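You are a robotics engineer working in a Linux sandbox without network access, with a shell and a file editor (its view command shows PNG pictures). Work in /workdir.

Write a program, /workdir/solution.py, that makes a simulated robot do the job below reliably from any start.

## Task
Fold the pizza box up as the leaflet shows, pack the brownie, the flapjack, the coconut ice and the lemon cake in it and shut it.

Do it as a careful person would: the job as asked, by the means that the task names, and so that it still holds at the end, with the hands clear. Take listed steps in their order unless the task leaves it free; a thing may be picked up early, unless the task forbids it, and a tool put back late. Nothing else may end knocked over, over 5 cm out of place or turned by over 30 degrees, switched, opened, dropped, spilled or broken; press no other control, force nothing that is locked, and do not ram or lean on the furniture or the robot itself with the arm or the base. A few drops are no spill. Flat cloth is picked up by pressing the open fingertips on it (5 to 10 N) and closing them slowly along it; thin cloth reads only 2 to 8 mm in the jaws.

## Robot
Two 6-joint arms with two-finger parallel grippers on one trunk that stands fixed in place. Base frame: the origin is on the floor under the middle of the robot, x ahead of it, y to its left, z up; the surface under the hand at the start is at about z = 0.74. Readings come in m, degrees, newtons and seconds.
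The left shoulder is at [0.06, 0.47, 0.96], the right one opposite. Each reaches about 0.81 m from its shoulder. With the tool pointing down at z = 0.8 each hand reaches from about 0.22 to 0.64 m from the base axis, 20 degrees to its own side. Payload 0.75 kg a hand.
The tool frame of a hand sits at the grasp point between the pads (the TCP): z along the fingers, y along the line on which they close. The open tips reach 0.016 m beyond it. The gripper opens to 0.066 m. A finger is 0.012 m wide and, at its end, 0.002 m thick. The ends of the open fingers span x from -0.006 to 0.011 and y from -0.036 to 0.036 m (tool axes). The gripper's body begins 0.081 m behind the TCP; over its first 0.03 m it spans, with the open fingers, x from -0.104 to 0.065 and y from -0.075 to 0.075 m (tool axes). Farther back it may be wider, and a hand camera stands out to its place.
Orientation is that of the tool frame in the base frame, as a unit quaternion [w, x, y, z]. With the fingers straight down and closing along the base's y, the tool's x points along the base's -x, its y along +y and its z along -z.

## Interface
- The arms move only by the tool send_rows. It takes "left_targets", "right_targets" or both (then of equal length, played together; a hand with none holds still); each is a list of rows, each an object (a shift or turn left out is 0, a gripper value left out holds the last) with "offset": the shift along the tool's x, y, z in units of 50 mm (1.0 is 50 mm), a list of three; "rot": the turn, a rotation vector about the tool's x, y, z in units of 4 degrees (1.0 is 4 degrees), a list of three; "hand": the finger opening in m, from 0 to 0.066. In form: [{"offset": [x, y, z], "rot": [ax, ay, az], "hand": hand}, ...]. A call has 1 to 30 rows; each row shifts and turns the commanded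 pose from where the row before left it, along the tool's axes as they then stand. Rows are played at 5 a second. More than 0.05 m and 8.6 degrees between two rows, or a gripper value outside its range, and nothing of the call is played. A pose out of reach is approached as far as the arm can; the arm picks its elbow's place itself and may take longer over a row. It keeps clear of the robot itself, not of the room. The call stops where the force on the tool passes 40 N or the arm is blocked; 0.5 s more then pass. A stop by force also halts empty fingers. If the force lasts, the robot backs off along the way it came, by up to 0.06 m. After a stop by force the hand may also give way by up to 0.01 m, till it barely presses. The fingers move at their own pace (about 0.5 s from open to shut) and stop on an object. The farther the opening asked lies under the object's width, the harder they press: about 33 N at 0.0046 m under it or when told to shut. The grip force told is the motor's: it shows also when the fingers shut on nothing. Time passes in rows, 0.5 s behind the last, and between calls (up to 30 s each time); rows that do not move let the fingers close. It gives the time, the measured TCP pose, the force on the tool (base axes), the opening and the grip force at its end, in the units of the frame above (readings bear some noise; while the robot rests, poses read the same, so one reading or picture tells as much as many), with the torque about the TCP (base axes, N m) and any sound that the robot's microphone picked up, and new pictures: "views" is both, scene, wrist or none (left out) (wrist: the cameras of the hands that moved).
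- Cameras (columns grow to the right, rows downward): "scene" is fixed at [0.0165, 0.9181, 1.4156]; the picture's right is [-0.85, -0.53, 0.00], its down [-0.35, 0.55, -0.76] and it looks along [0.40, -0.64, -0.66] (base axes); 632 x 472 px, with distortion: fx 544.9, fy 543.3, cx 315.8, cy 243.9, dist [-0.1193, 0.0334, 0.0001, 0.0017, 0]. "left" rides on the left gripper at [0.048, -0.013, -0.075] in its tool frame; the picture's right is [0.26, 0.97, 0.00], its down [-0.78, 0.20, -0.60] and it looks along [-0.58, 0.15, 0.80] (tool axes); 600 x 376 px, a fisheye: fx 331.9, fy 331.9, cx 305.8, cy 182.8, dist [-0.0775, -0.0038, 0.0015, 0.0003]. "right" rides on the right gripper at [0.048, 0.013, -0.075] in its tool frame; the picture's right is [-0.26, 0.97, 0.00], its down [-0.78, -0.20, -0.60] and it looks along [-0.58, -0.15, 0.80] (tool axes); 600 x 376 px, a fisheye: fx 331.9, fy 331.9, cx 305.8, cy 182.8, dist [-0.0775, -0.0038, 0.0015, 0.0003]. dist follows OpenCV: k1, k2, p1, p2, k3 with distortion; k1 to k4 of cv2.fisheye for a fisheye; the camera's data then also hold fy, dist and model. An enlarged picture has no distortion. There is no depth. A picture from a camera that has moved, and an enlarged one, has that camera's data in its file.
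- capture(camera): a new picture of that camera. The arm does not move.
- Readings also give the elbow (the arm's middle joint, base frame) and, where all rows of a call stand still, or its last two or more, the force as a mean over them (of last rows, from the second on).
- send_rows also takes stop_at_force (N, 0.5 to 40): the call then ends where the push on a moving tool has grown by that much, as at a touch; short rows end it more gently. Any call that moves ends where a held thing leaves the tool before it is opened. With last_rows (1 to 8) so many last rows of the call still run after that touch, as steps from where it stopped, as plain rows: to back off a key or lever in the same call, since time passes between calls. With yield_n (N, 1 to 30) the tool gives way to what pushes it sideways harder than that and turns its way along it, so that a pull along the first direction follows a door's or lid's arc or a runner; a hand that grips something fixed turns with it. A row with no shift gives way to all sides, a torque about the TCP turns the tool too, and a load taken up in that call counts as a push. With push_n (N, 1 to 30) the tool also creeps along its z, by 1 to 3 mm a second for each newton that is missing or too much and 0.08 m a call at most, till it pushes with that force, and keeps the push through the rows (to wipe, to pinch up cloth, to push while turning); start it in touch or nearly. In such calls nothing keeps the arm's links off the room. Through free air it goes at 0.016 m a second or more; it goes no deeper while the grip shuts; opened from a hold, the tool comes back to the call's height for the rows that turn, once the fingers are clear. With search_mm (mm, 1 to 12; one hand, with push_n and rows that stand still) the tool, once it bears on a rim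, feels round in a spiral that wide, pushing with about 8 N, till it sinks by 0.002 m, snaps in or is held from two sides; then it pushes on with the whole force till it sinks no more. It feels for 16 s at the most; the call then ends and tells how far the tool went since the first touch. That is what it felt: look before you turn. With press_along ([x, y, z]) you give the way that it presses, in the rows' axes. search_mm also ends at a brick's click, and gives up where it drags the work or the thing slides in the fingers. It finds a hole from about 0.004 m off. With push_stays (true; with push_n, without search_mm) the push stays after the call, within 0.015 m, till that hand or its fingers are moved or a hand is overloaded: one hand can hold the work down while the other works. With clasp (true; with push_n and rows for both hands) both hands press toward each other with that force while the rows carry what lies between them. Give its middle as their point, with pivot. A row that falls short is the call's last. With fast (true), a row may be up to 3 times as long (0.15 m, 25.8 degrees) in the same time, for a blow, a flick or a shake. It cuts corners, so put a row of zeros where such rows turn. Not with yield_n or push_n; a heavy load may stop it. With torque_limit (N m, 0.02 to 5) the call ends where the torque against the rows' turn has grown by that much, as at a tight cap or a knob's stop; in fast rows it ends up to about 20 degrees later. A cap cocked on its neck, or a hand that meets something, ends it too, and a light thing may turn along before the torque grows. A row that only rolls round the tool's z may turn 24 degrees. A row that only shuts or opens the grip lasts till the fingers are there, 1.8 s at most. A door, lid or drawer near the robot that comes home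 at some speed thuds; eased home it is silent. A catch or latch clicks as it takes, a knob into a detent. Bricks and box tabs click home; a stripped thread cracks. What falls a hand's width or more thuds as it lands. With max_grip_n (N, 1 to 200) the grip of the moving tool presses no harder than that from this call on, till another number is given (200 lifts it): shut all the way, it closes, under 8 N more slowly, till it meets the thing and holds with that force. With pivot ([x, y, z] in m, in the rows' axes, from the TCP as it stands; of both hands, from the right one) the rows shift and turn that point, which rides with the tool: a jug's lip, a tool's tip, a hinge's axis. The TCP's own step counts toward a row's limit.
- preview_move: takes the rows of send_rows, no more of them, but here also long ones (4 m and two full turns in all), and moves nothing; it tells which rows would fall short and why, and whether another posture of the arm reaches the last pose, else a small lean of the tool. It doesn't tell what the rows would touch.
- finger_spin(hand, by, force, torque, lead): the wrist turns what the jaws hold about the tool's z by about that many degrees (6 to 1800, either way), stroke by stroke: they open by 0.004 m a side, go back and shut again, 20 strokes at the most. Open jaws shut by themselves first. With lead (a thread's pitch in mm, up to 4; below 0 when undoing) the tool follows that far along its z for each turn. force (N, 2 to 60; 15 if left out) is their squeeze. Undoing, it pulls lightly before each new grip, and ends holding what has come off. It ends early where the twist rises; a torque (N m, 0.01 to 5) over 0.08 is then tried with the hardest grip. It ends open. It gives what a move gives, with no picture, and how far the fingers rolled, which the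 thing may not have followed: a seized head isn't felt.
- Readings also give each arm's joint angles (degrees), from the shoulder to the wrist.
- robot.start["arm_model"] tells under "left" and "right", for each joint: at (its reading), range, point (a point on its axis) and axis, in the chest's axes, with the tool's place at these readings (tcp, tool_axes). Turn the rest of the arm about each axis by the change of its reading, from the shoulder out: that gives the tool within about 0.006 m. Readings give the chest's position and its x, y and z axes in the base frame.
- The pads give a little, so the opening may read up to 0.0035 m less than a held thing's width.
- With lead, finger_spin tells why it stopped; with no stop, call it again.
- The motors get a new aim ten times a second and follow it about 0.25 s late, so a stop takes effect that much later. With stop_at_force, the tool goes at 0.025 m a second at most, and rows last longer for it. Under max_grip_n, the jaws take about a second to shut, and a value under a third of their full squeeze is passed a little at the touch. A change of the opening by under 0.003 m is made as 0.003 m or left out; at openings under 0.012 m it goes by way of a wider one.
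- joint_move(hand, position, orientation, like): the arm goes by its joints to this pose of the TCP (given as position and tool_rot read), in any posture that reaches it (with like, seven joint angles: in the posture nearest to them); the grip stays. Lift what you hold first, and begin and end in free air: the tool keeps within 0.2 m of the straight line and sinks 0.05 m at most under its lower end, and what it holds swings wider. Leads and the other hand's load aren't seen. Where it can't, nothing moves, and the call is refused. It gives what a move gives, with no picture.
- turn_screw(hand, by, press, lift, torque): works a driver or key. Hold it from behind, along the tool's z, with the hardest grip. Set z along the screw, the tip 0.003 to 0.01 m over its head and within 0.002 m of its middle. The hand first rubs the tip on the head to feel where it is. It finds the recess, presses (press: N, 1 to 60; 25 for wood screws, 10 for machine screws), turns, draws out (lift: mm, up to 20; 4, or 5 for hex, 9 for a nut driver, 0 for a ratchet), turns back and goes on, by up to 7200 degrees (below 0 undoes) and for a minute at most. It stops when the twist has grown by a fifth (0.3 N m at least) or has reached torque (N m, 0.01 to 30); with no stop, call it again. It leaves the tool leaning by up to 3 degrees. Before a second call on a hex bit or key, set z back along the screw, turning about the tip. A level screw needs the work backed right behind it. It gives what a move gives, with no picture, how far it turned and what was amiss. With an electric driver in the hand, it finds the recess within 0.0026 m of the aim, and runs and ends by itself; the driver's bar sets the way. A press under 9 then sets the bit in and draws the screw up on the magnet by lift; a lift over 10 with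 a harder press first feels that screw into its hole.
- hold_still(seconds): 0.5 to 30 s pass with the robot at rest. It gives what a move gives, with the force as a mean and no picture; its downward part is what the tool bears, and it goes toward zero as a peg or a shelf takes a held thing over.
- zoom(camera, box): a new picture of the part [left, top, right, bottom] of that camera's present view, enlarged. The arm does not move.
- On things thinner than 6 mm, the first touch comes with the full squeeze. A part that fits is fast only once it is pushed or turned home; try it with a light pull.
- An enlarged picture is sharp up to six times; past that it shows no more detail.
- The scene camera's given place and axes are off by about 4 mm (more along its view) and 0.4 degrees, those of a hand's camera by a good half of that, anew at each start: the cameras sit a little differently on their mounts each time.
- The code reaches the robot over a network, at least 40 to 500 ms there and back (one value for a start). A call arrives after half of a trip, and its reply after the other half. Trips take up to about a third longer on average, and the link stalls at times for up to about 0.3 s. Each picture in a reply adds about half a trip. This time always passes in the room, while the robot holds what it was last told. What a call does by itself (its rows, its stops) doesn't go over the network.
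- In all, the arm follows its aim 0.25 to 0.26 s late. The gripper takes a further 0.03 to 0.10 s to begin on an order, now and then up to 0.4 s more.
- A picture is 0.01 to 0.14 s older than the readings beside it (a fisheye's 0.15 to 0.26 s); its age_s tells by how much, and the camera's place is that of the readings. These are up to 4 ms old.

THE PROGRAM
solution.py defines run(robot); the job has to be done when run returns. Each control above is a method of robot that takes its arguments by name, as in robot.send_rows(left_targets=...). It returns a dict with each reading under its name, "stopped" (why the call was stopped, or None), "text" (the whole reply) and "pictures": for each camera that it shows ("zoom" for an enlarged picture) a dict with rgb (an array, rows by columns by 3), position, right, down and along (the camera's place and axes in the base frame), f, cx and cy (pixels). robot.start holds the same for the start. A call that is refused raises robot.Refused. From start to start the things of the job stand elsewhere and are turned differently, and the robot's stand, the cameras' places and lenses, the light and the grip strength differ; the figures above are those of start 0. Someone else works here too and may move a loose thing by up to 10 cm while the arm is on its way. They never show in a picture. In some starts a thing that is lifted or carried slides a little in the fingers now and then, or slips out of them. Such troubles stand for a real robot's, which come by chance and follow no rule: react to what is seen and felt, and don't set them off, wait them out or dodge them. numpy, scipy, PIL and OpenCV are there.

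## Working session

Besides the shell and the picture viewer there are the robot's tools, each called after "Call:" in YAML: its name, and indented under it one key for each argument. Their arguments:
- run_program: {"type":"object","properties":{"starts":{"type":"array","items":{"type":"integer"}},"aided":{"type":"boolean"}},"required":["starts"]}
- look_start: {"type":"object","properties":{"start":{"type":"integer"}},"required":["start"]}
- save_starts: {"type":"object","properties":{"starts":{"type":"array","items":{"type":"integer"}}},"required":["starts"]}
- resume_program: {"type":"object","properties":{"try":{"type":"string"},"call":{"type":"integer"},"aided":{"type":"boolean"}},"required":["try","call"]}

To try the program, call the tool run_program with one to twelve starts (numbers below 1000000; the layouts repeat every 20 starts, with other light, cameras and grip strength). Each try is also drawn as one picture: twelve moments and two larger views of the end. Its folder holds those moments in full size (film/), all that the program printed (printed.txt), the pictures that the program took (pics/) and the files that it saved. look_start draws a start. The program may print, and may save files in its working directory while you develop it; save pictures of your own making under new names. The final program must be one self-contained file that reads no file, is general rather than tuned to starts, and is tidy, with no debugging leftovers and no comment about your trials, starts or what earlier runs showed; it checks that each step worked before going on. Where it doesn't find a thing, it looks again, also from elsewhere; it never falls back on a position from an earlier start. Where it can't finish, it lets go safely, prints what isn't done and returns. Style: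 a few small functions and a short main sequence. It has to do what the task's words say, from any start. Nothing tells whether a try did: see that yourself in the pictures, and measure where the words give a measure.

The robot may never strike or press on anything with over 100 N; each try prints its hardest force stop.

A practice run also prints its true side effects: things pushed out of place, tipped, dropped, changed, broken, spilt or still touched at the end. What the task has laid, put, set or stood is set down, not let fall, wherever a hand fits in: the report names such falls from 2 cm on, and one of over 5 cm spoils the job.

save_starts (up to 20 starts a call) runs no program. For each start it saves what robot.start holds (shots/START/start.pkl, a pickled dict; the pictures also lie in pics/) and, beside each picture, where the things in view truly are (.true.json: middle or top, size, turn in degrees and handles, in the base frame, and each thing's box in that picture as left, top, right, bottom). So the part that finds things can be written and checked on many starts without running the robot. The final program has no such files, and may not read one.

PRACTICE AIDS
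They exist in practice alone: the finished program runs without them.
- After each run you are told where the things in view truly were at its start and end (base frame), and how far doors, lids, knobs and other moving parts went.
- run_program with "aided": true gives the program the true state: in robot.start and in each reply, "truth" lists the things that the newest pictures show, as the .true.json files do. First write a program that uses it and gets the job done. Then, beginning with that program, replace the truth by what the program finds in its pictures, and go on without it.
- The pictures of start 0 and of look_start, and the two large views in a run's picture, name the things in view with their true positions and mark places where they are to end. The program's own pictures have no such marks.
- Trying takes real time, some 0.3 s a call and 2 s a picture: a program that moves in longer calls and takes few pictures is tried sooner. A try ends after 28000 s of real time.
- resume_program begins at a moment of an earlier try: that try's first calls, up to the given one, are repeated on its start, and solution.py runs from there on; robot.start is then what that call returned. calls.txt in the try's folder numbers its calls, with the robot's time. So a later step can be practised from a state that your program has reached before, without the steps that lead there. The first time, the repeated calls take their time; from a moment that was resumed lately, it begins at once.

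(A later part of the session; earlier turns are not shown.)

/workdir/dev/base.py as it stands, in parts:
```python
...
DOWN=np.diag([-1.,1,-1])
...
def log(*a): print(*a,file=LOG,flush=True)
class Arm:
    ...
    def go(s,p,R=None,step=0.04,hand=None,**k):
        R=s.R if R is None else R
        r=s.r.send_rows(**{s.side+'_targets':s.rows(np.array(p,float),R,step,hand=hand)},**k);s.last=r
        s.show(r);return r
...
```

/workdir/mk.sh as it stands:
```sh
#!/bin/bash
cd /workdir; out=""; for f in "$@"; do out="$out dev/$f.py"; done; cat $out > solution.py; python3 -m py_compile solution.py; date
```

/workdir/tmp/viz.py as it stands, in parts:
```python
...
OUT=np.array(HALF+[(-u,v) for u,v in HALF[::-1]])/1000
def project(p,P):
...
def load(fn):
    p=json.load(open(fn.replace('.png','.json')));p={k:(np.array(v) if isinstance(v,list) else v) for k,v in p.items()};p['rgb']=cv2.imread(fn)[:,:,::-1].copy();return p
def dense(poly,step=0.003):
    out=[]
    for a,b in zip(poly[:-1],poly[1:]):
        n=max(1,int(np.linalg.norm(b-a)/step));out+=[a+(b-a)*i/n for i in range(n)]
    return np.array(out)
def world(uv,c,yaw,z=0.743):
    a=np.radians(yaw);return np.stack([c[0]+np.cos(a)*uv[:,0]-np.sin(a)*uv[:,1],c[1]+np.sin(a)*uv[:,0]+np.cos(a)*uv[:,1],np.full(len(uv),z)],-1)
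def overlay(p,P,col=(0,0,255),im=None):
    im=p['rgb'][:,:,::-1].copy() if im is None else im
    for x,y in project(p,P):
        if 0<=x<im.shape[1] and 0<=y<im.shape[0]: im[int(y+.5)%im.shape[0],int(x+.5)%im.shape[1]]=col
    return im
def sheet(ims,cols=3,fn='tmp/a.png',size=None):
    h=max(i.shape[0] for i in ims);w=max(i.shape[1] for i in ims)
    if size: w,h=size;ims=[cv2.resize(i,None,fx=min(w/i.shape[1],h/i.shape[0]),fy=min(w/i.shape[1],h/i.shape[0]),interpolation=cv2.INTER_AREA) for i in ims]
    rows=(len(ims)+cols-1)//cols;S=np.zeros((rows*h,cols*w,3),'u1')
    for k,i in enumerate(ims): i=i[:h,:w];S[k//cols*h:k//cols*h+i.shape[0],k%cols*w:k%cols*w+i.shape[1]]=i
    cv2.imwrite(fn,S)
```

```bash
cd /workdir
cat > tmp/pnp.py <<'EOF'
import sys;sys.path.insert(0,'tmp')
from viz import *
import pickle
from scipy.spatial.transform import Rotation as Rot
from scipy.ndimage import map_coordinates as mc
np.set_printoptions(suppress=True,linewidth=200,precision=1)
def q2R(q): return Rot.from_quat([q[1],q[2],q[3],q[0]]).as_matrix()
def segs(poly,step=0.004,trim=0.003):
    P=[];N=[]
    for a,b in zip(poly[:-1],poly[1:]):
        L=np.linalg.norm(b-a)
        if L<0.008: continue
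        t=(b-a)/L;n=np.array([t[1],-t[0]])
        for s in np.arange(trim,L-trim,step): P.append(a+t*s);N.append(n)
    return np.array(P),np.array(N)
P2,N2=segs(OUT)
keep=np.array([cv2.pointPolygonTest(OUT.astype('f4'),tuple((p+0.005*n).astype(float)),False)<0 for p,n in zip(P2,N2)])
P2,N2=P2[keep],N2[keep]
def moved(p,x,piv):
    R=Rot.from_rotvec(x[3:]).as_matrix();q=dict(p)
    q['position']=piv+R@(p['position']-piv)+x[:3]
    for k in ('right','down','along'): q[k]=R@p[k]
    return q
def fit(p,c,yaw,piv,x=None,prior=True):
    rgb=p['rgb'].astype('f4');rgb=cv2.GaussianBlur(rgb,(0,0),0.7)
    s=(rgb[...,0]-rgb[...,2]);lum=rgb.max(-1)
    P=world(P2,c,yaw);Q=world(P2+N2*0.001,c,yaw);x=np.zeros(6) if x is None else x
    for rng in (40,30,20,12,6,4,3,3):
        cam=moved(p,x,piv);a=project(cam,P);b=project(cam,Q);T=project(cam,world(P2+N2[:,::-1]*[0.001,-0.001],c,yaw))-a
        n=np.stack([T[:,1],-T[:,0]],1);n/=np.linalg.norm(n,axis=1)[:,None];n*=np.sign(((b-a)*n).sum(1))[:,None]
        ts=np.arange(-rng-3,rng+3.1,0.5);xy=a[:,None]+ts[None,:,None]*n[:,None]
        S=mc(s,[xy[...,1],xy[...,0]],order=1,cval=np.nan);Lm=mc(lum,[xy[...,1],xy[...,0]],order=1,cval=0)
        g=S[:,4:-8]-S[:,8:-4];ok=(S[:,:-12]>25)&(S[:,12:]<0.3*S[:,:-12]-10)&(Lm[:,12:]>70)
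        g=np.where(ok,np.nan_to_num(g),0);i=g.argmax(1);r=np.arange(len(i));good=(g[r,i]>15)&(i>0)&(i<g.shape[1]-1)
        i=np.clip(i,1,g.shape[1]-2);gg=np.nan_to_num(S[:,4:-8]-S[:,8:-4]);den=gg[r,i-1]-2*gg[r,i]+gg[r,i+1]
        d=ts[6:-6][i]+0.5*np.clip(0.5*(gg[r,i-1]-gg[r,i+1])/np.where(den<0,den,-1e9),-1,1)
        J=np.stack([((project(moved(p,x+e*1e-4,piv),P)-a)*n).sum(1)/1e-4 for e in np.eye(6)],1)[good];d=d[good]
        dx=np.zeros(6);W0=np.diag(1/np.array([.02]*3+[.1]*3)**2)*rng
        for it in range(10):
            e=d-J@dx;w=1/(1+(e/max(0.6,rng/6))**2);H=J.T@(J*w[:,None])+W0
            dx=np.linalg.solve(H,J.T@(w*d)-W0@x)
        x=x+dx
    return x,good.sum(),np.median(abs(e)) if len(e) else 9,np.sqrt(np.diag(np.linalg.inv(H)))
if __name__=='__main__':
  for st in (18,4,13):
    D=pickle.load(open(f'runs/005_start{st}/cal.pkl','rb'));T={t['name']:t for t in D[0]['truth']}
    c=T['pizza box']['centre'];v=np.array(T['pizza box back wall']['pivot'])-T['pizza box inner wall']['pivot'];yaw=np.degrees(np.arctan2(-v[0],v[1]))
    ims=[];print('start',st,yaw)
    for r in D[1:]:
        side=list(r['pictures'])[0];p=r['pictures'][side];R=q2R(r[side+'_tool_rot']);tcp=np.array(r[side+'_position'])
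        x,n,e,sd=fit(p,c,yaw,tcp)
        print(side[0],np.round(np.array(r[side+'_joint angles'])[[0,1,3,4,5,6]]).astype(int),'dp',x[:3]*1000,'dr',np.degrees(x[3:]),'| tool',R.T@x[:3]*1000,np.degrees(R.T@x[3:]),n,round(e,2),'sd',np.array([sd[:3].max()*1000,np.degrees(sd[3:].max())]))
        ims.append(overlay(moved(p,x,tcp),world(dense(OUT),c,yaw)))
    if st==18: sheet(ims,5,size=(380,238))
EOF
python3 tmp/pnp.py
```

```text
start 18 2.3859440303888153
l [40 16 81  0 83 40] dp [-1.1  1.9  0.1] dr [ 2.3 -1.8 -1.8] | tool [ 1.1  1.9 -0.1] [-2.3 -1.8  1.8] 213 0.13 sd [1.2 0.2]
l [40 20 93  0 66 40] dp [-0.9 -2.6 -1.4] dr [ 2.7 -1.7 -2.2] | tool [ 0.9 -2.6  1.5] [-2.6 -1.7  2.2] 164 0.19 sd [1.9 0.3]
l [ 44  19 107   0  54  44] dp [-3.5  1.8 -0.5] dr [ 1.8 -1.9 -3. ] | tool [3.5 1.8 0.6] [-1.8 -1.9  3. ] 158 0.17 sd [0.4 0.1]
l [ 35  16 102   0  63 -55] dp [3.7 6.4 0.8] dr [ 1.9 -1.7 -2.7] | tool [ 6.4  3.7 -0.8] [-1.7  1.9  2.6] 139 0.14 sd [1.2 0.2]
l [ 40  26  99   1  55 -50] dp [2.9 5.2 0.3] dr [ 1.6 -1.8 -2.9] | tool [ 5.2  2.9 -0.3] [-1.7  1.6  3. ] 124 0.15 sd [0.8 0.2]
l [ 50  17 115   0  48 -40] dp [2.9 4.2 0.3] dr [ 1.4 -1.8 -3.3] | tool [ 4.2  2.9 -0.3] [-1.8  1.4  3.3] 129 0.11 sd [1.4 0.2]
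l [ 33  39  75   0  66 -57] dp [3.  3.4 0.2] dr [ 2.3 -1.6 -2.3] | tool [ 3.4  3.  -0.3] [-1.6  2.3  2.3] 107 0.14 sd [1.4 0.3]
l [ 41  28 101 -44  32 -14] dp [ 1.6 -3.2  3.9] dr [ 2.1 -1.7 -2.7] | tool [-3.2  3.5 -2.3] [-1.7  0.2  3.4] 72 0.14 sd [4.3 1.2]
l [ 38  32  92  21  86 -60] dp [ 1.4  6.4 -4.1] dr [ 1.7 -1.8 -3. ] | tool [6.5 3.5 2.6] [-1.8  3.1  1.4] 91 0.11 sd [1.8 0.5]
l [ 31  14 107  29  50 -77] dp [-0.5  6.5 -4.1] dr [ 1.7 -1.8 -2.7] | tool [ 7.6 -0.4  1. ] [-0.5  1.7  3.2] 136 0.12 sd [1.2 0.2]
l [ 43  25  89 -17  83 -42] dp [6.2 1.1 4.8] dr [ 2.1 -1.7 -2.6] | tool [ 3.   6.1 -4. ] [-2.6  2.1  1.7] 139 0.25 sd [0.7 0.2]
l [  35   16  102    1   63 -106] dp [4.6 2.8 0.2] dr [ 1.6 -2.  -2.3] | tool [ 5.3  0.8 -0.2] [0.  2.6 2.3] 180 0.14 sd [1.  0.2]
l [  35   15  102    1   63 -145] dp [4.2 0.8 0.1] dr [ 1.5 -1.9 -2.4] | tool [ 4.2 -0.8 -0.1] [1.5 1.9 2.4] 157 0.14 sd [1.2 0.2]
l [ 35  15 102   1  64 -56] dp [3.6 6.3 0.8] dr [ 1.9 -1.7 -2.6] | tool [ 6.4  3.6 -0.8] [-1.7  1.9  2.6] 140 0.17 sd [1.2 0.2]
l [ 35  15 102   1  64  34] dp [-1.2  2.5 -0.1] dr [ 2.2 -1.5 -2.6] | tool [1.2 2.5 0.1] [-2.2 -1.4  2.6] 163 0.17 sd [0.8 0.2]
l [40 20 94  1 66 85] dp [-2.1 -2.5  0.4] dr [ 2.1 -1.5 -2.5] | tool [ 3.2 -0.2 -0.4] [-0.5 -2.5  2.5] 203 0.21 sd [0.7 0.2]
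l [ 40  20  94   1  66 129] dp [ 0.4 -5.1  0.5] dr [ 1.9 -1.4 -2.4] | tool [ 5.1 -0.4 -0.5] [ 1.4 -1.9  2.4] 220 0.24 sd [0.7 0.2]
l [40 20 94  1 66 40] dp [-0.1 -2.6 -1.7] dr [ 2.7 -1.6 -2.2] | tool [ 0.1 -2.6  1.8] [-2.7 -1.6  2.1] 164 0.22 sd [1.7 0.2]
r [ 53  52  18   0 110  53] dp [ 5.1  1.1 -1.2] dr [-0.6 -0.3  2.4] | tool [-5.1  1.1  1.2] [ 0.6 -0.3 -2.4] 93 0.12 sd [5.5 1.3]
r [ 53  47  49  -1  85 -36] dp [-0.8  2.3 -1.7] dr [-0.6 -1.2  3. ] | tool [-2.3  0.8  1.6] [ 1.3  0.6 -3. ] 251 0.21 sd [0.5 0.1]
r [ 52  45  63  22  51 -49] dp [-1.7  3.  -2.7] dr [-0.4 -2.5  2.9] | tool [-1.3  1.7  3.8] [ 0.8  0.5 -3.7] 237 0.2 sd [0.5 0.1]
r [58 45 68 22 44 -1] dp [-1.5  2.8 -2.5] dr [-0.3 -2.5  2.9] | tool [0.1 2.  3.5] [ 0.8 -0.3 -3.8] 200 0.16 sd [0.5 0.1]
r [58 42 68 -1 71 13] dp [-0.6  2.3 -2.3] dr [-0.5 -1.3  3.2] | tool [-1.3  2.1  2.2] [ 1.4 -0.6 -3.1] 199 0.18 sd [0.4 0.1]
r [ 58  42  68  -1  71 -77] dp [-1.4  2.4 -1.7] dr [-0.4 -1.1  3.4] | tool [-2.7 -0.7  1.7] [ 0.5  1.1 -3.4] 231 0.16 sd [0.4 0.1]
start 4 -8.130102354155973
l [41 24 69  0 87 42] dp [ 0.4 -8.3 -3.8] dr [ 1.1 -5.4 -0.2] | tool [-0.4 -8.3  3.8] [-1.1 -5.4  0.2] 212 0.21 sd [1.  0.2]
l [41 26 83  0 70 42] dp [ 0.1 -8.4 -3.5] dr [ 0.7 -5.1 -1.5] | tool [ 0.  -8.4  3.6] [-0.7 -5.   1.5] 157 0.23 sd [0.9 0.2]
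l [46 25 97  0 58 45] dp [-1.9 -9.9 -4. ] dr [ 0.  -4.9 -2.6] | tool [ 1.9 -9.9  4. ] [-0.1 -4.9  2.6] 152 0.16 sd [0.7 0.2]
l [ 37  22  93   1  66 -54] dp [-0.2 -5.9 -3.4] dr [ 1.1 -4.8 -2. ] | tool [-5.9 -0.2  3.4] [-4.8  1.2  1.9] 145 0.14 sd [1.1 0.2]
l [ 41  32  88   0  60 -49] dp [-2.1 -9.6 -3.7] dr [ 0.7 -4.6 -2.2] | tool [-9.6 -2.1  3.7] [-4.6  0.7  2.2] 117 0.12 sd [1.5 0.3]
l [ 51  22 106   0  52 -40] dp [ -3.2 -10.5  -2.9] dr [-0.5 -4.1 -3. ] | tool [-10.5  -3.1   2.9] [-4.1 -0.5  3. ] 124 0.1 sd [1.2 0.2]
l [ 35  47  60   1  73 -55] dp [-1.3 -7.8 -4.2] dr [ 1.8 -4.6 -1.3] | tool [-7.7 -1.3  4.3] [-4.6  1.8  1.3] 94 0.15 sd [2.5 0.7]
l [ 42  33  91 -41  36 -18] dp [ -7.8 -21.9   4.3] dr [-0.2 -2.8 -4. ] | tool [-21.9  -4.   -8. ] [-2.8 -2.4  3.2] 65 0.1 sd [4.8 1.3]
l [ 39  38  80  21  90 -56] dp [ -5.8  -3.2 -13.3] dr [ 2.2 -4.8 -1.7] | tool [-3.2  2.8 14.2] [-4.8  2.8  0.1] 88 0.08 sd [2.6 0.7]
l [ 33  20  99  28  51 -72] dp [-4.8 -4.3 -5.8] dr [ 2.  -4.2 -1.1] | tool [-1.4 -4.7  7.2] [-3.4  2.   2.8] 126 0.15 sd [1.7 0.3]
l [ 44  32  77 -17  89 -42] dp [  2.2 -10.1  -2.3] dr [ 0.8 -4.8 -2.5] | tool [-10.2   2.2  -2.1] [-5.4  0.8  0.3] 160 0.29 sd [1.1 0.3]
l [  37   22   92    0   67 -103] dp [-2.1 -7.2 -3.4] dr [ 1.3 -5.  -1.8] | tool [-6.3  4.2  3.4] [-2.2  4.7  1.8] 155 0.17 sd [1.  0.2]
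l [  37   22   92    1   67 -144] dp [-1.5 -4.9 -3.6] dr [ 1.2 -4.9 -1.7] | tool [-1.4  4.9  3.6] [1.2 4.9 1.7] 150 0.15 sd [1.3 0.3]
l [ 37  22  92   1  66 -54] dp [-0.5 -5.9 -3.1] dr [ 1.1 -4.8 -1.9] | tool [-5.9 -0.4  3.2] [-4.7  1.2  1.9] 144 0.13 sd [1.2 0.2]
l [37 21 92  1 67 36] dp [ 0.7 -8.6 -3.8] dr [ 1.3 -5.  -1.7] | tool [-0.9 -8.5  3.9] [-1.4 -4.9  1.7] 180 0.25 sd [0.6 0.2]
l [41 26 84  0 70 86] dp [-0.3 -7.8 -3.1] dr [ 0.7 -5.1 -1.7] | tool [ 5.7 -5.3  3.1] [ 3.1 -4.1  1.8] 194 0.15 sd [0.7 0.2]
l [ 41  26  84   0  70 131] dp [ 0.5 -7.5 -3. ] dr [ 0.8 -4.9 -1.4] | tool [ 7.5 -0.5  3. ] [ 4.9 -0.8  1.4] 188 0.14 sd [0.9 0.2]
l [41 26 83  0 70 42] dp [ 0.4 -8.7 -3.6] dr [ 0.8 -5.  -1.5] | tool [-0.3 -8.6  3.7] [-0.8 -5.   1.5] 163 0.23 sd [0.7 0.2]
r [ 50  51  20   0 109  50] dp [ 4.8 -3.5 -2.3] dr [-1.9  1.6  1.7] | tool [-4.8 -3.5  2.3] [ 1.9  1.6 -1.7] 73 0.15 sd [6.  1.5]
r [ 50  47  49   0  85 -39] dp [ 3.5 -2.2 -3.1] dr [-1.6  1.9  1.8] | tool [ 2.1 -3.6  3.1] [-1.9  1.7 -1.8] 254 0.2 sd [0.5 0.1]
r [ 50  46  62  24  52 -52] dp [ 2.7 -0.4 -4.7] dr [-1.1  1.   2.5] | tool [ 2.6 -2.7  3.9] [-2.1  1.1 -1.7] 232 0.19 sd [0.6 0.1]
r [54 44 70 24 45 -5] dp [ 4.7 -0.  -4.7] dr [-1.2  1.   2.2] | tool [-1.7 -4.9  4.1] [-0.5  2.2 -1.5] 193 0.13 sd [0.6 0.2]
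r [55 42 69  0 71 10] dp [ 5.1 -2.7 -3.2] dr [-1.8  1.5  1.5] | tool [-1.7 -5.5  3.2] [ 0.2  2.3 -1.5] 214 0.2 sd [0.4 0.1]
r [ 55  42  68   0  71 -80] dp [ 2.8 -3.3 -2.7] dr [-2.   1.9  1.7] | tool [4.3 0.2 2.7] [-2.8  0.1 -1.7] 207 0.16 sd [0.4 0.1]
start 13 -5.000644597558438
l [41 11 88  0 82 41] dp [ 3.1  5.8 -1.4] dr [ 1.8  2.7 -2.6] | tool [-3.2  5.7  1.4] [-1.9  2.7  2.6] 192 0.21 sd [1.2 0.2]
l [ 41  15 100   0  64  41] dp [ 2.6  5.5 -1.6] dr [ 1.9  2.6 -2.5] | tool [-2.7  5.5  1.6] [-1.9  2.6  2.5] 187 0.24 sd [0.7 0.2]
l [ 46  16 112   0  52  45] dp [ 2.6  6.  -1.8] dr [ 2.   2.4 -2.7] | tool [-2.6  6.   1.8] [-2.   2.4  2.7] 165 0.23 sd [0.8 0.2]
l [ 35  11 108   0  61 -55] dp [-0.2  5.6 -0.9] dr [ 1.2  3.  -2.6] | tool [ 5.6 -0.2  0.9] [3.  1.2 2.6] 146 0.13 sd [0.9 0.2]
l [ 40  22 105   0  52 -50] dp [ 0.   7.7 -1.3] dr [ 1.3  2.8 -2.6] | tool [7.7 0.1 1.3] [2.8 1.3 2.6] 126 0.14 sd [0.9 0.2]
l [ 52  14 121   0  46 -38] dp [ 1.2  7.4 -1.2] dr [ 1.9  2.5 -2.7] | tool [7.4 1.2 1.2] [2.5 1.9 2.7] 124 0.1 sd [1.3 0.2]
l [ 33  35  82   0  62 -57] dp [-0.3  4.8 -2.2] dr [ 1.2  3.2 -2.5] | tool [ 4.9 -0.2  2.2] [3.2 1.2 2.5] 121 0.17 sd [1.4 0.3]
l [ 42  24 108 -48  31 -10] dp [ 9.5 10.  -4.4] dr [ 3.8  0.8 -0.1] | tool [9.9 5.4 9. ] [0.8 3.1 2.2] 75 0.12 sd [5.1 1.3]
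l [ 38  28  99  21  82 -61] dp [-1.   3.4  4.3] dr [-1.1  3.1 -2.9] | tool [ 3.4 -3.3 -3. ] [3.1 0.7 3. ] 90 0.06 sd [2.9 0.8]
l [ 31  10 114  30  48 -78] dp [-3.1  1.5 -0.6] dr [-0.2  1.7 -3.6] | tool [ 1.6 -3.1 -0.1] [ 3.1 -0.2  2.5] 130 0.12 sd [1.6 0.3]
l [ 44  21  96 -18  81 -40] dp [1.2 6.4 2.3] dr [ 2.   3.5 -1.5] | tool [6.8 1.3 0.6] [2.5 2.  2.8] 143 0.25 sd [0.9 0.2]
l [  35   11  108    0   62 -105] dp [-1.9  7.1 -1.1] dr [ 1.1  3.  -2.5] | tool [ 3.2 -6.7  1.1] [ 2.8 -1.6  2.5] 160 0.17 sd [1.  0.2]
l [  35   11  108    0   61 -145] dp [-1.1  9.9 -1.5] dr [ 1.   3.2 -2.4] | tool [-1.1 -9.9  1.5] [ 1.  -3.2  2.4] 152 0.14 sd [1.5 0.3]
l [ 35  11 108   0  61 -56] dp [-0.4  6.1 -0.9] dr [ 1.1  2.9 -2.6] | tool [ 6.1 -0.4  0.9] [2.9 1.1 2.6] 146 0.12 sd [0.9 0.2]
l [ 35  11 108   0  62  35] dp [ 2.1  3.6 -1.6] dr [ 1.7  2.7 -2.5] | tool [-2.2  3.6  1.6] [-1.7  2.7  2.5] 175 0.23 sd [0.7 0.2]
l [ 40  15 101   0  64  85] dp [ 3.3  6.4 -0.5] dr [ 1.9  2.9 -2.8] | tool [-6.9  2.2  0.5] [-3.4  0.7  2.8] 187 0.2 sd [0.9 0.2]
l [ 41  16 101   0  64 130] dp [ 4.2  8.2 -0.6] dr [ 1.8  3.4 -2.5] | tool [-8.3 -4.1  0.6] [-3.4 -1.8  2.4] 182 0.14 sd [0.9 0.2]
l [ 41  16 100   0  64  41] dp [ 3.   5.6 -1.4] dr [ 1.8  2.7 -2.5] | tool [-3.1  5.5  1.4] [-1.9  2.7  2.5] 189 0.24 sd [0.6 0.2]
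r [ 56  52  18   0 110  56] dp [4.7 9.2 2.4] dr [ 0.2 -1.9 -6.1] | tool [-4.7  9.2 -2.5] [-0.2 -1.9  6.1] 129 0.09 sd [4.8 1.2]
r [ 56  46  49   0  86 -34] dp [-4.6  7.9  1.9] dr [-0.5 -3.  -4.5] | tool [-7.8  4.6 -2. ] [2.9 0.5 4.6] 298 0.18 sd [0.5 0.1]
r [ 55  45  63  22  50 -46] dp [-9.3  7.3 -0.6] dr [-0.5 -0.1 -3.2] | tool [-6.1  9.2  4.1] [1.6 0.5 2.8] 238 0.19 sd [0.5 0.1]
r [60 45 68 20 44  3] dp [-9.2  9.5  1.6] dr [ 0.2  0.  -2.9] | tool [ 0.  12.9  3.2] [ 0.8 -1.1  2.6] 209 0.21 sd [0.5 0.1]
r [60 43 67  0 72 16] dp [-5.2 10.8  1.1] dr [ 0.1 -3.2 -3.8] | tool [-3.9 11.3 -1.4] [ 2.1 -2.2  3.8] 178 0.19 sd [0.4 0.1]
r [ 61  43  67   0  71 -74] dp [-5.1  6.7  1.6] dr [-0.3 -3.1 -3.7] | tool [-8.3 -1.  -1.7] [2.  2.3 3.7] 275 0.16 sd [0.4 0.1]
```

View /workdir/tmp/a.png

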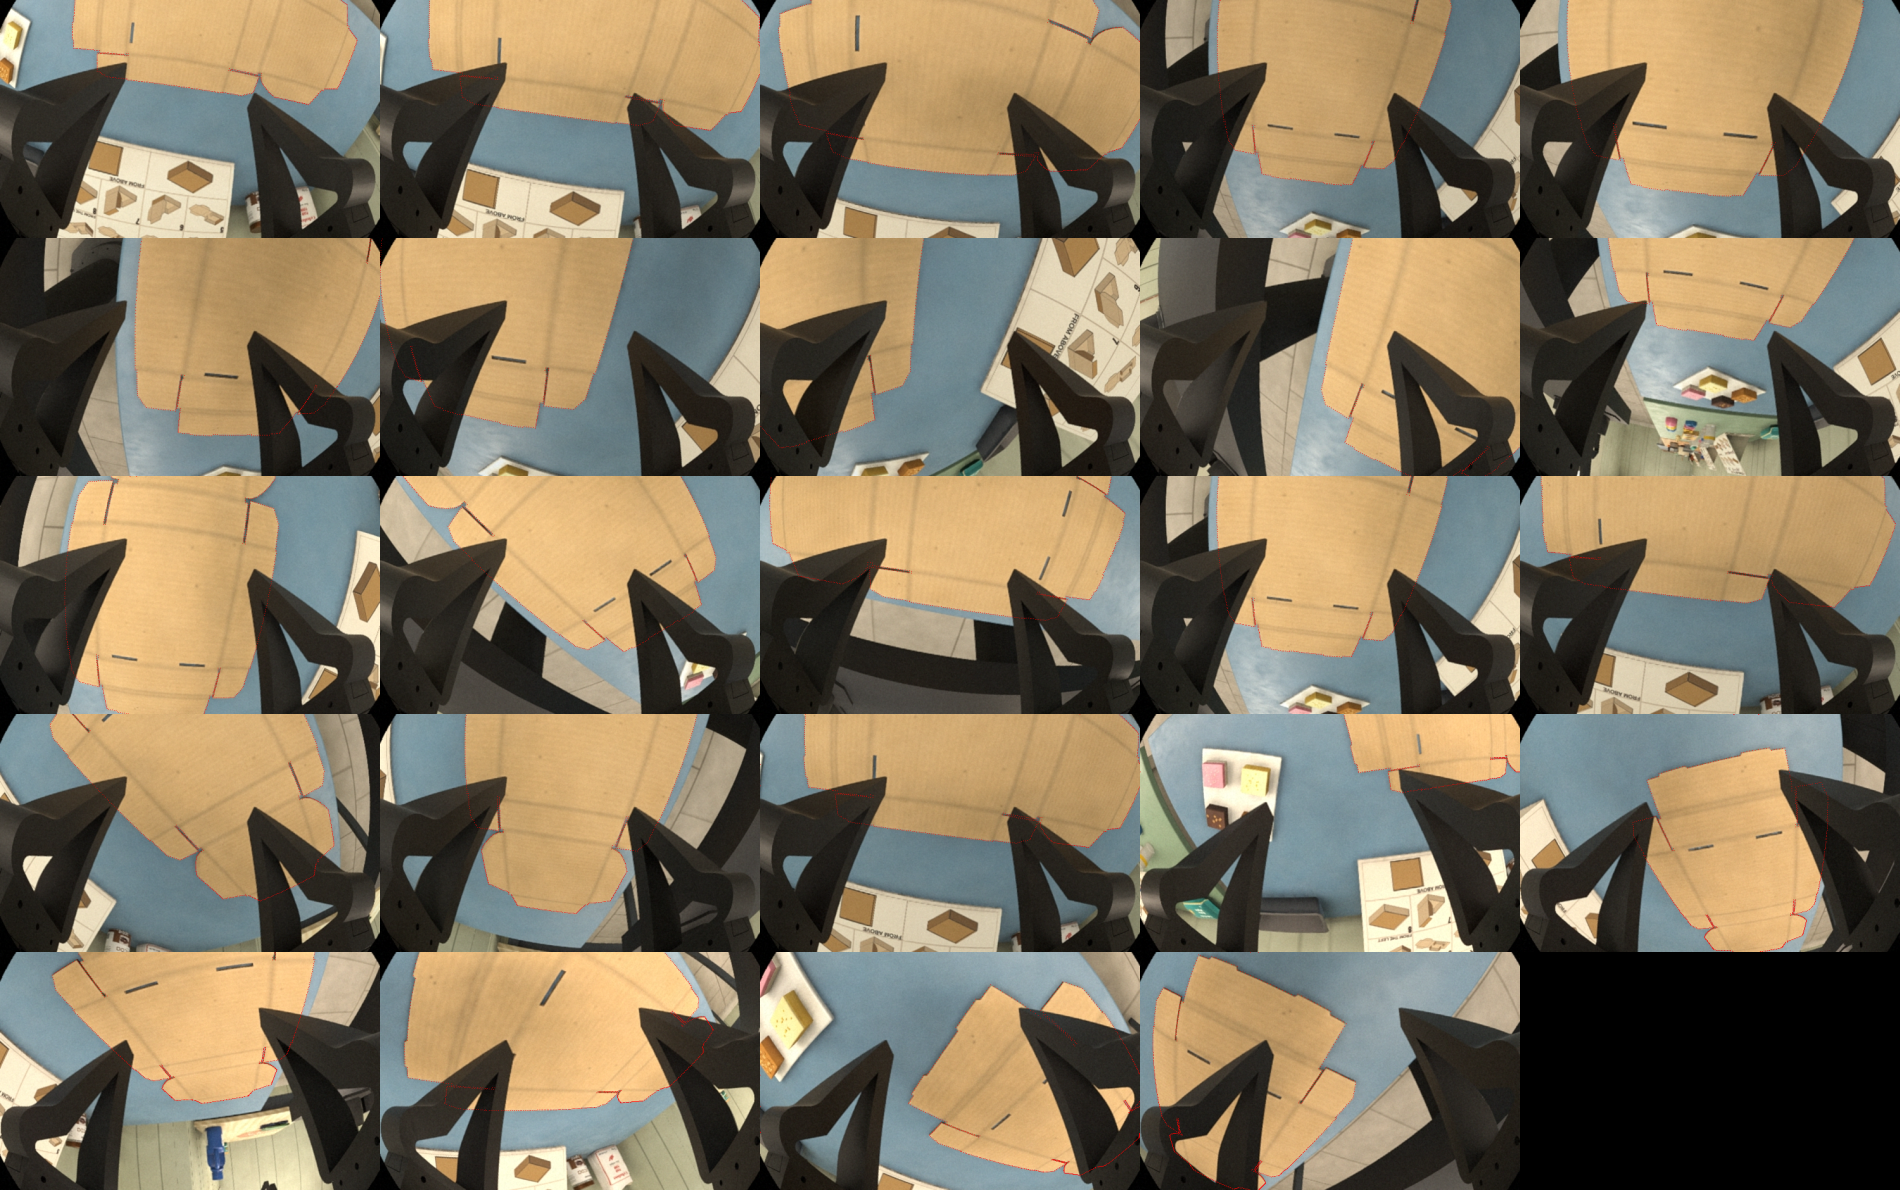

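```bash
cd /workdir; cat > tmp/kin.py <<'EOF'
import numpy as np
from scipy.spatial.transform import Rotation as Rot
def rx(a,deg):
    return Rot.from_rotvec(np.array(a,float)*np.radians(deg)).as_matrix()
def fk(side,q):
    s=1 if side=='left' else -1
    sh=np.array([0.06,0.47*s,0.96]);R1=rx([0,0,-s],q[0]);R2=R1@rx([0,1,0],q[1]);el=sh+R2@[0.06,0,0.3]
    R3=R2@rx([0,1,0],q[2]-90);wr=el+R3@[0.3,0,0];R4=R3@rx([-s,0,0],q[3]);R5=R4@rx([0,1,0],q[4]);R6=R5@rx([-s,0,0],q[5])
    tcp=wr+R6@[0.1997,0,0];T=R6@np.array([[0,0,1],[0,1,0],[-1,0,0]])
    ax=[np.array([0,0,-s]),R1[:,1],R1[:,1],-s*R3[:,0],R4[:,1],-s*R5[:,0]];pt=[sh,sh,el,wr,wr,wr]
    return tcp,T,np.array(ax,float),np.array(pt)
EOF
cat > tmp/jfit.py <<'EOF'
import sys;sys.path.insert(0,'tmp')
from pnp import *
from kin import *
import pnp
def fitH(p,c,yaw,piv):
    x,n,e,sd=fit(p,c,yaw,piv)
    P=world(P2,c,yaw);cam=moved(p,x,piv);a=project(cam,P)
    return x,sd
for st in (18,4,13):
    D=pickle.load(open(f'runs/005_start{st}/cal.pkl','rb'));T={t['name']:t for t in D[0]['truth']}
    c=T['pizza box']['centre'];v=np.array(T['pizza box back wall']['pivot'])-T['pizza box inner wall']['pivot'];yaw=np.degrees(np.arctan2(-v[0],v[1]))
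    A=[];b=[];W=[];Q=[]
    for r in D[1:19]:
        side='left';p=r['pictures'][side];R=q2R(r[side+'_tool_rot']);tcp=np.array(r[side+'_position'])
        q=np.array(r[side+'_joint angles'])[[0,1,3,4,5,6]];t,Tm,ax,pt=fk(side,q)
        assert np.linalg.norm(t-tcp)<0.002 and abs(Tm-R).max()<0.01,(t-tcp,Tm,R)
        x,sd=fitH(p,c,yaw,tcp)
        Jq=np.vstack([np.cross(ax,tcp-pt).T,ax.T]);Jm=np.block([[R,np.zeros((3,3))],[np.zeros((3,3)),R]]);Jb=np.zeros((6,3));Jb[0,0]=Jb[1,1]=Jb[5,2]=1;Jb[:3,2]=np.cross([0,0,1],tcp-c)
        A.append(np.hstack([Jq,Jm,Jb]));b.append(x);W.append(1/np.hypot(sd,[0.0007]*3+[0.002]*3));Q.append(q)
    A=np.vstack(A);b=np.hstack(b);W=np.hstack(W);pr=np.diag(1/np.array([.05]*6+[.003]*3+[.005]*3+[.0005,.0005,.003]))
    s=np.linalg.lstsq(np.vstack([A*W[:,None],pr]),np.r_[b*W,np.zeros(15)],rcond=None)[0]
    print(st,'dq',np.degrees(s[:6]),'mount',s[6:9]*1000,np.degrees(s[9:12]))
    for q,e in zip(Q,(b-A@s).reshape(-1,6)): print(np.round(q).astype(int),e[:3]*1000,np.degrees(e[3:]))
EOF
python3 tmp/jfit.py
```

```text
18 dq [ 1.   0.3 -0.2 -2.8 -0.2 -0.4] mount [ 4.2  1.2 -1.6] [-0.3  0.   0. ]
[40 16 81  0 83 40] [ 0.4  0.1 -0.1] [-0.1  0.1 -0.2]
[40 20 93  0 66 40] [ 1.3 -4.  -1.5] [ 0.5 -0.   0.2]
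[ 44  19 107   0  54  44] [-1.   0.8 -0.8] [-0.  -0.3 -0.1]
[ 35  16 102   0  63 -55] [0.3 1.5 0.5] [-0.1  0.1 -0.1]
[ 40  26  99   1  55 -50] [0.4 1.3 0.2] [-0.1  0.1 -0.1]
[ 50  17 115   0  48 -40] [-0.   0.4 -0.1] [ 0.1  0.1 -0.1]
[ 33  39  75   0  66 -57] [ 0.7 -0.5  0.5] [0.2 0.1 0.1]
[ 41  28 101 -44  32 -14] [ 1.5 -0.3  0.6] [0.3 0.  0.4]
[ 38  32  92  21  86 -60] [-0.7 -1.1 -0.1] [ 0.1 -0.  -0.2]
[ 31  14 107  29  50 -77] [0.  1.7 0.6] [-0.4 -0.1 -0.1]
[ 43  25  89 -17  83 -42] [ 0.7 -1.3  0.6] [0.3 0.2 0. ]
[  35   16  102    1   63 -106] [-1.6  0.4 -0. ] [-0.1 -0.3  0.2]
[  35   15  102    1   63 -145] [-2.3  1.4 -0.2] [-0.2 -0.3  0.2]
[ 35  15 102   1  64 -56] [0.1 1.5 0.5] [-0.1  0.1 -0.1]
[ 35  15 102   1  64  34] [ 0.8  0.6 -0.4] [-0.1  0.  -0. ]
[40 20 94  1 66 85] [-0.3 -0.5  0.2] [ 0.  0. -0.]
[ 40  20  94   1  66 129] [-0.4 -1.1  0.3] [-0. -0.  0.]
[40 20 94  1 66 40] [ 2.  -4.  -1.9] [0.5 0.1 0.3]
4 dq [ 2.4 -1.   1.6 -4.2 -3.8  1.8] mount [-0.5 -0.9  3.3] [ 0.1 -0.  -0. ]
[41 24 69  0 87 42] [-0.7  0.6  0.1] [ 0.1 -0.2  0.1]
[41 26 83  0 70 42] [-0.   0.6 -0.4] [-0.  -0.1  0. ]
[46 25 97  0 58 45] [-1.  -1.3 -0.8] [-0.1 -0.1 -0.3]
[ 37  22  93   1  66 -54] [0.6 1.3 0.4] [-0.1 -0.  -0.1]
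[ 41  32  88   0  60 -49] [ 0.1 -0.5 -1. ] [0.1 0.  0.1]
[ 51  22 106   0  52 -40] [-0.2 -2.7  0.2] [-0.1  0.3 -0.2]
[ 35  47  60   1  73 -55] [-0.5  3.3 -2.1] [0.3 0.1 0.1]
[ 42  33  91 -41  36 -18] [0.1 1.5 0.6] [0.9 0.2 0.9]
[ 39  38  80  21  90 -56] [ 0.2 -0.1 -2.2] [-0.4  0.1 -0.4]
[ 33  20  99  28  51 -72] [0.8 1.4 0.7] [-0.3 -0.4 -0.3]
[ 44  32  77 -17  89 -42] [ 0.4 -1.6 -0.1] [0.3 0.5 0.2]
[  37   22   92    0   67 -103] [-1.2 -0.8  0.2] [ 0.1 -0.3  0. ]
[  37   22   92    1   67 -144] [-1.1  1.   0.2] [-0.1 -0.1  0.1]
[ 37  22  92   1  66 -54] [0.4 1.5 0.5] [-0.1 -0.  -0.1]
[37 21 92  1 67 36] [ 0.2 -0.8 -0.1] [ 0.2 -0.1  0.1]
[41 26 84  0 70 86] [-0.9  0.4  0.2] [-0.1 -0.  -0.2]
[ 41  26  84   0  70 131] [-0.1  0.   0.3] [-0.1  0.2  0.1]
[41 26 83  0 70 42] [ 0.3  0.3 -0.4] [ 0. -0.  0.]
13 dq [-1.1  1.3 -1.7  0.6  3.7 -3.6] mount [-1.1 -1.6 -0. ] [-0.2 -0.2  0. ]
[41 11 88  0 82 41] [ 1.   0.1 -0.9] [0.1 0.  0.2]
[ 41  15 100   0  64  41] [ 0.1 -0.1 -0.3] [-0.  -0.   0.1]
[ 46  16 112   0  52  45] [-0.5  0.8 -0.3] [-0.1 -0.  -0.2]
[ 35  11 108   0  61 -55] [ 0.5  0.1 -0.3] [ 0.   0.1 -0. ]
[ 40  22 105   0  52 -50] [0.2 1.4 0.9] [-0.2  0.2 -0.1]
[ 52  14 121   0  46 -38] [0.2 2.  0.2] [-0.2  0.3 -0.3]
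[ 33  35  82   0  62 -57] [ 1.2 -2.8  1. ] [0.1 0.3 0.1]
[ 42  24 108 -48  31 -10] [ 1.6 -3.1  0.3] [-0.4  0.3 -0.2]
[ 38  28  99  21  82 -61] [-1.7 -0.  -0.1] [ 0.3  0.1 -0.2]
[ 31  10 114  30  48 -78] [-2.3  0.1 -0.2] [-0.1  0.3  0.1]
[ 44  21  96 -18  81 -40] [ 1.7 -0.4  1.5] [ 0.1 -0.2 -0.2]
[  35   11  108    0   62 -105] [-0.9 -0.  -0.4] [-0. -0.  0.]
[  35   11  108    0   61 -145] [-0.9  1.7 -0.8] [-0.2  0.   0.1]
[ 35  11 108   0  61 -56] [ 0.3  0.6 -0.2] [-0.   0.1 -0.1]
[ 35  11 108   0  62  35] [ 0.1 -1.4 -0.9] [ 0.1 -0.1  0.1]
[ 40  15 101   0  64  85] [-0.  -0.4  0.7] [-0.1  0.1 -0.2]
[ 41  16 101   0  64 130] [1.1 0.  0.6] [-0.1  0.3  0.2]
[ 41  16 100   0  64  41] [ 0.5  0.  -0.2] [0.  0.  0.1]
```

```bash
cd /workdir
cat > tmp/trk.py <<'EOF'
import sys;sys.path.insert(0,'tmp')
from pnp import *
from kin import *
import re
np.set_printoptions(precision=2)
for st in (4,18):
    D=pickle.load(open(f'runs/005_start{st}/cal.pkl','rb'));lines={}
    for l in open(f'runs/005_start{st}/log.txt'):
        m=re.match(r'(\w) (\S+) cmd \[(.*?)\] err \[(.*?)\] \[(.*?)\]',l);lines[float(m[2])]=(np.array(m[4].split(),float),np.array(m[5].split(),float))
    prev={s:np.array(D[0][s+'_joint angles'])[[0,1,3,4,5,6]] for s in('left','right')}
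    for r in D[1:(25 if st==4 else 12)]:
        side=list(r['pictures'])[0];q=np.array(r[side+'_joint angles'])[[0,1,3,4,5,6]];t,Tm,ax,pt=fk(side,q)
        Jq=np.vstack([np.cross(ax,t-pt).T,ax.T]);e,a=lines[r['t']]
        print(side[0],np.round(q-prev[side]).astype(int),np.degrees(np.linalg.solve(Jq,np.r_[e/1000,np.radians(a)])));prev[side]=q
EOF
python3 tmp/trk.py
cat > dev/fing.py <<'EOF'
def run(robot):
    L=Arm(robot,'left');out=[]
    cam=robot.start['pictures']['scene'];a=np.array(cam['along'])
    # hand in front of the scene camera, seen along tool x then tool y
    p=np.array([0.36,0.36,0.88]);d=p-cam['position'];d/=np.linalg.norm(d)
    h=np.array([d[0],d[1],0]);h/=np.linalg.norm(h);side=np.cross(Z,h);z=np.cross(side,d)*-1
    z=z if z[2]<0 else -z
    for k,(x,hand) in enumerate([(-d,0.066),(-d,0.0),(side,0.066)]):
        R=np.stack([x,np.cross(z,x),z],1)
        if k==0: L.go(p,DOWN)
        r=L.go(p,R,hand=hand);r=L.go(p,R,views='wrist')
        c=p-z*0.04-cam['position'];u=c@cam['right']/(c@a)*cam['f']+cam['cx'];v=c@cam['down']/(c@a)*cam['f']+cam['cy']
        zz=robot.zoom(camera='scene',box=[int(u-110),int(v-90),int(u+110),int(v+75)])
        out.append((r,zz))
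    pickle.dump(out,open('fing.pkl','wb'))
EOF
./mk.sh base fing
```

```text
l [-12  -3   7   0  -6 -12] [-0.14  0.95 -0.51  0.4   0.01  0.04]
l [  0   2  14   0 -17   0] [-0.13 -0.88  0.04  0.36 -0.13  0.05]
l [  4  -1  14   0 -12   4] [-0.2   0.4  -0.12  0.25 -0.07 -0.53]
l [ -9  -3  -4   0   8 -99] [ 0.01  0.69  0.44  0.63 -0.18 -0.25]
l [ 5 10 -5  0 -7  5] [-0.23 -0.36  0.16  0.5   0.08 -0.48]
l [ 10 -10  18   0  -8  10] [-0.26  0.53 -0.3   0.3  -0.04 -0.45]
l [-16  25 -47   0  22 -16] [-0.1  -0.66  0.76  0.75 -0.12 -0.02]
l [  8 -14  32 -41 -37  37] [-0.32  0.81 -0.26  0.61 -0.17 -0.58]
l [ -3   5 -11  62  54 -38] [ 0.33 -0.5   0.04  0.04  0.16  0.07]
l [ -6 -18  18   6 -39 -16] [ 0.28  0.83 -0.47  0.23  0.24  0.18]
l [ 11  12 -21 -44  38  30] [-0.21 -0.66  0.44  0.51 -0.14 -0.26]
l [ -7 -10  15  18 -22 -60] [ 0.31  0.73 -0.41  0.55  0.18  0.29]
l [  0   0   0   0   0 -40] [ 0.12  0.48 -0.09  0.61  0.19 -0.22]
l [ 0  0  0  0  0 89] [ 0.13  0.42 -0.01  0.61 -0.31 -0.72]
l [ 0  0  0  0  0 90] [ 0.09  0.33  0.01  0.56  0.02 -0.73]
l [ 5  5 -9  0  3 50] [-0.24 -0.49  0.47  0.38 -0.03 -0.17]
l [ 0  0  0  0  0 45] [-0.25 -0.55  0.55  0.4  -0.33 -0.18]
l [  0   0   0   0   0 -90] [-0.18 -0.44  0.28  0.4  -0.18  0.39]
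r [  9  39 -71   0  31   9] [-0.3   0.1  -0.12 -0.14  0.17 -0.25]
r [  0  -4  28   0 -24 -89] [-0.29  1.25 -1.32 -0.07  0.78  0.32]
r [ -1  -1  14  24 -33 -13] [ 0.44  1.01 -0.67 -0.6   0.43  0.68]
r [ 5 -1  8  0 -8 47] [-0.31  1.42 -0.38 -0.61  0.06 -0.39]
r [  0  -2  -1 -24  26  14] [-0.29  1.16  0.43 -0.23 -0.26 -0.21]
r [  0   0  -1   0   0 -89] [-0.21  1.13 -0.37 -0.4   0.31  0.63]
l [-21  -6  19   0 -14 -21] [-0.03  0.88 -0.35  0.39 -0.07  0.22]
l [  0   4  12   0 -17   0] [ 0.08 -0.52 -0.4   0.31  0.02  0.15]
l [  4   0  13   0 -12   4] [-0.12  0.5  -0.27  0.26 -0.01 -0.38]
l [ -10   -4   -4    0    8 -100] [ 0.11  0.55  0.82  0.62 -0.41  0.02]
l [ 5 11 -4  0 -8  5] [-0.2  -0.41  0.64  0.54 -0.32 -0.31]
l [ 10 -10  16   0  -7  10] [-0.31  0.51 -0.64  0.3   0.32 -0.71]
l [-17  23 -41   0  18 -17] [ 0.13 -0.81  1.24  0.54 -0.04  0.21]
l [  8 -12  27 -45 -34  43] [-0.18  0.94 -0.61  1.13  0.3  -0.91]
l [ -3   4 -10  65  53 -45] [ 0.51 -0.34  0.13  0.19  0.08  0.04]
l [ -7 -18  16   9 -36 -17] [ 0.23  0.51 -0.35  0.44  0.62  0.07]
l [ 12  11 -18 -47  34  35] [-0.45 -0.65  0.61  0.74 -0.38 -0.49]
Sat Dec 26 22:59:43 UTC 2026
```

Call:
run_program:
  starts: [18]
  aided: true

```text
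start 18: the program ran to its end; ended at 12 s after 10 calls; force stops 0; side effects: none; picture: runs/006_start18/film.png
truly, at the start (base frame, m): pizza box middle [0.392, 0.191, 0.741], turned 3.0 degrees; brownie middle [0.499, -0.299, 0.759], turned -117.0 degrees; pizza box inside top [0.392, 0.192, 0.743], turned 3.0 degrees; flapjack middle [0.537, -0.222, 0.759], turned -115.0 degrees; coconut ice middle [0.409, -0.255, 0.759], turned -113.0 degrees; lemon cake middle [0.448, -0.178, 0.759], turned -116.0 degrees; pizza box left front ear middle [0.285, 0.068, 0.741], turned to -0.0 degrees (shut 90.0, open 0.0); square cake slab middle [0.473, -0.238, 0.744], turned -116.0 degrees; pizza box front wall middle [0.397, 0.074, 0.741], turned to -0.0 degrees (shut 90.0, open 0.0); pizza box wall top middle [0.398, 0.045, 0.741], turned to -0.0 degrees (shut 90.0, open 0.0); pizza box left side middle [0.28, 0.186, 0.741], turned to 0.0 degrees (shut 90.0, open 0.0); pizza box inner wall middle [0.399, 0.016, 0.741], turned to 0.0 degrees (shut 90.0, open 0.0); pizza box right front ear middle [0.509, 0.078, 0.741], turned to -0.0 degrees (shut 90.0, open 0.0); pizza box left back ear middle [0.275, 0.302, 0.741], turned to 0.0 degrees (shut 90.0, open 0.0); pizza box right side middle [0.504, 0.196, 0.741], turned to 0.0 degrees (shut 90.0, open 0.0); pizza box back wall middle [0.386, 0.308, 0.741], turned to -0.0 degrees (shut 90.0, open 0.0)
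truly, at the end (base frame, m): pizza box middle [0.392, 0.191, 0.741], turned 3.0 degrees; brownie middle [0.499, -0.299, 0.759], turned -117.0 degrees; pizza box inside top [0.392, 0.192, 0.743], turned 3.0 degrees; flapjack middle [0.537, -0.222, 0.759], turned -115.0 degrees; coconut ice middle [0.409, -0.255, 0.759], turned -113.0 degrees; lemon cake middle [0.448, -0.178, 0.759], turned -116.0 degrees; pizza box back wall middle [0.386, 0.308, 0.741], turned to -0.0 degrees (shut 90.0, open 0.0); pizza box lid middle [0.381, 0.42, 0.741], turned to 0.0 degrees (shut 90.0, open 0.0); pizza box left lid wing middle [0.279, 0.419, 0.741], turned to 0.0 degrees (shut 90.0, open 0.0); pizza box left back ear middle [0.275, 0.302, 0.741], turned to 0.0 degrees (shut 90.0, open 0.0); pizza box right lid wing middle [0.483, 0.428, 0.741], turned to 0.0 degrees (shut 90.0, open 0.0); pizza box right back ear middle [0.498, 0.312, 0.741], turned to 0.0 degrees (shut 90.0, open 0.0); pizza box lid flap middle [0.377, 0.527, 0.741], turned to 0.0 degrees (shut 90.0, open 0.0); pizza box left side middle [0.28, 0.186, 0.741], turned to 0.0 degrees (shut 90.0, open 0.0); pizza box right side middle [0.504, 0.196, 0.741], turned to 0.0 degrees (shut 90.0, open 0.0); square cake slab middle [0.473, -0.238, 0.744], turned -116.0 degrees
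truly, parts that move: pizza box left front ear turns from 90 (shut) to 0 (open) degrees: -0 at the start, -0 to -0 on the way, -0 at the end; pizza box front wall turns from 90 (shut) to 0 (open) degrees: -0 at the start, -0 to -0 on the way, -0 at the end; pizza box wall top turns from 90 (shut) to 0 (open) degrees: -0 at the start, -0 to -0 on the way, -0 at the end; pizza box left side turns from 90 (shut) to 0 (open) degrees: 0 at the start, 0 to 0 on the way, 0 at the end; pizza box inner wall turns from 90 (shut) to 0 (open) degrees: 0 at the start, 0 to 0 on the way, 0 at the end; pizza box right front ear turns from 90 (shut) to 0 (open) degrees: -0 at the start, -0 to -0 on the way, -0 at the end; pizza box left back ear turns from 90 (shut) to 0 (open) degrees: 0 at the start, 0 to 0 on the way, 0 at the end; pizza box right side turns from 90 (shut) to 0 (open) degrees: 0 at the start, 0 to 0 on the way, 0 at the end
```

```bash
cd /workdir; cat runs/006*/log.txt; python3 -c "
import sys;sys.path.insert(0,'tmp')
from pnp import *
from kin import *
D=pickle.load(open(glob.glob('runs/006*/fing.pkl')[0],'rb'));ims=[]
for k,(r,z) in enumerate(D):
    p=z['pictures']['zoom'];q=np.array(r['left_joint angles'])[[0,1,3,4,5,6]]+[1,.3,-.2,-2.8,-.2,-.4];t,R,_,_=fk('left',q)
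    a=np.arange(-0.12,0.12,1/2500);b=np.arange(-0.16,0.04,1/2500);A,B=np.meshgrid(a,b)
    P=t+B[...,None]*R[:,2]+A[...,None]*(R[:,1] if k<2 else R[:,0])
    px=project(p,P).astype('f4');im=cv2.remap(p['rgb'],px[...,0],px[...,1],1)[:,:,::-1];im=np.clip((im/255.)**0.55*255,0,255).astype('u1').copy()
    for g in range(-120,121,20):
        x=int((g/1000+.12)*2500);cv2.line(im,(x,0),(x,499),(0,255,255) if g==0 else (150,150,0),1);cv2.putText(im,str(g),(x,12),0,.4,(0,0,255))
    for g in range(-160,41,20):
        y=int((g/1000+.16)*2500);cv2.line(im,(0,y),(599,y),(0,255,255) if g==0 else (150,150,0),1);cv2.putText(im,str(g),(0,y),0,.4,(0,0,255))
    ims.append(im)
sheet(ims)
"
```

```text
l 2.4 cmd [360. 360. 880.] err [ 1.3 -4.9  2.2] [-1.1 -0.5 -0. ] F [0.8, -0.9, 0.5] M [0.06, 0.01, 0.03] 0.0661 
l 5.0 cmd [360. 360. 880.] err [-1.5 -1.2 -0.7] [-1.1 -0.3  0.5] F [-3.3, 1.6, 0.3] M [-0.06, -0.01, 0.01] 0.0661 
l 5.8 cmd [360. 360. 880.] err [-1.2 -1.  -0.6] [-0.9 -0.2  0.3] F [-1.5, 1.0, 0.4] M [-0.04, -0.06, 0.03] 0.0661 
l 7.3 cmd [360. 360. 880.] err [-1.  -1.  -1.2] [-0.8  0.   0.4] F [-2.7, 2.4, -0.7] M [-0.03, -0.02, 0.01] 0.0 
l 8.1 cmd [360. 360. 880.] err [-1.  -0.8 -1. ] [-0.8  0.   0.4] F [-3.0, 1.3, 0.4] M [-0.02, -0.06, 0.03] 0.0 
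l 11.3 cmd [360. 360. 880.] err [-0.7 -1.2 -1. ] [-0.6 -0.4  0.7] F [-1.3, 0.8, -0.1] M [-0.02, -0.01, 0.01] 0.0661 
l 12.0 cmd [360. 360. 880.] err [-0.6 -1.2 -1. ] [-0.6 -0.3  0.6] F [-1.5, 1.1, -0.4] M [0.0, -0.04, 0.01] 0.0661 
```

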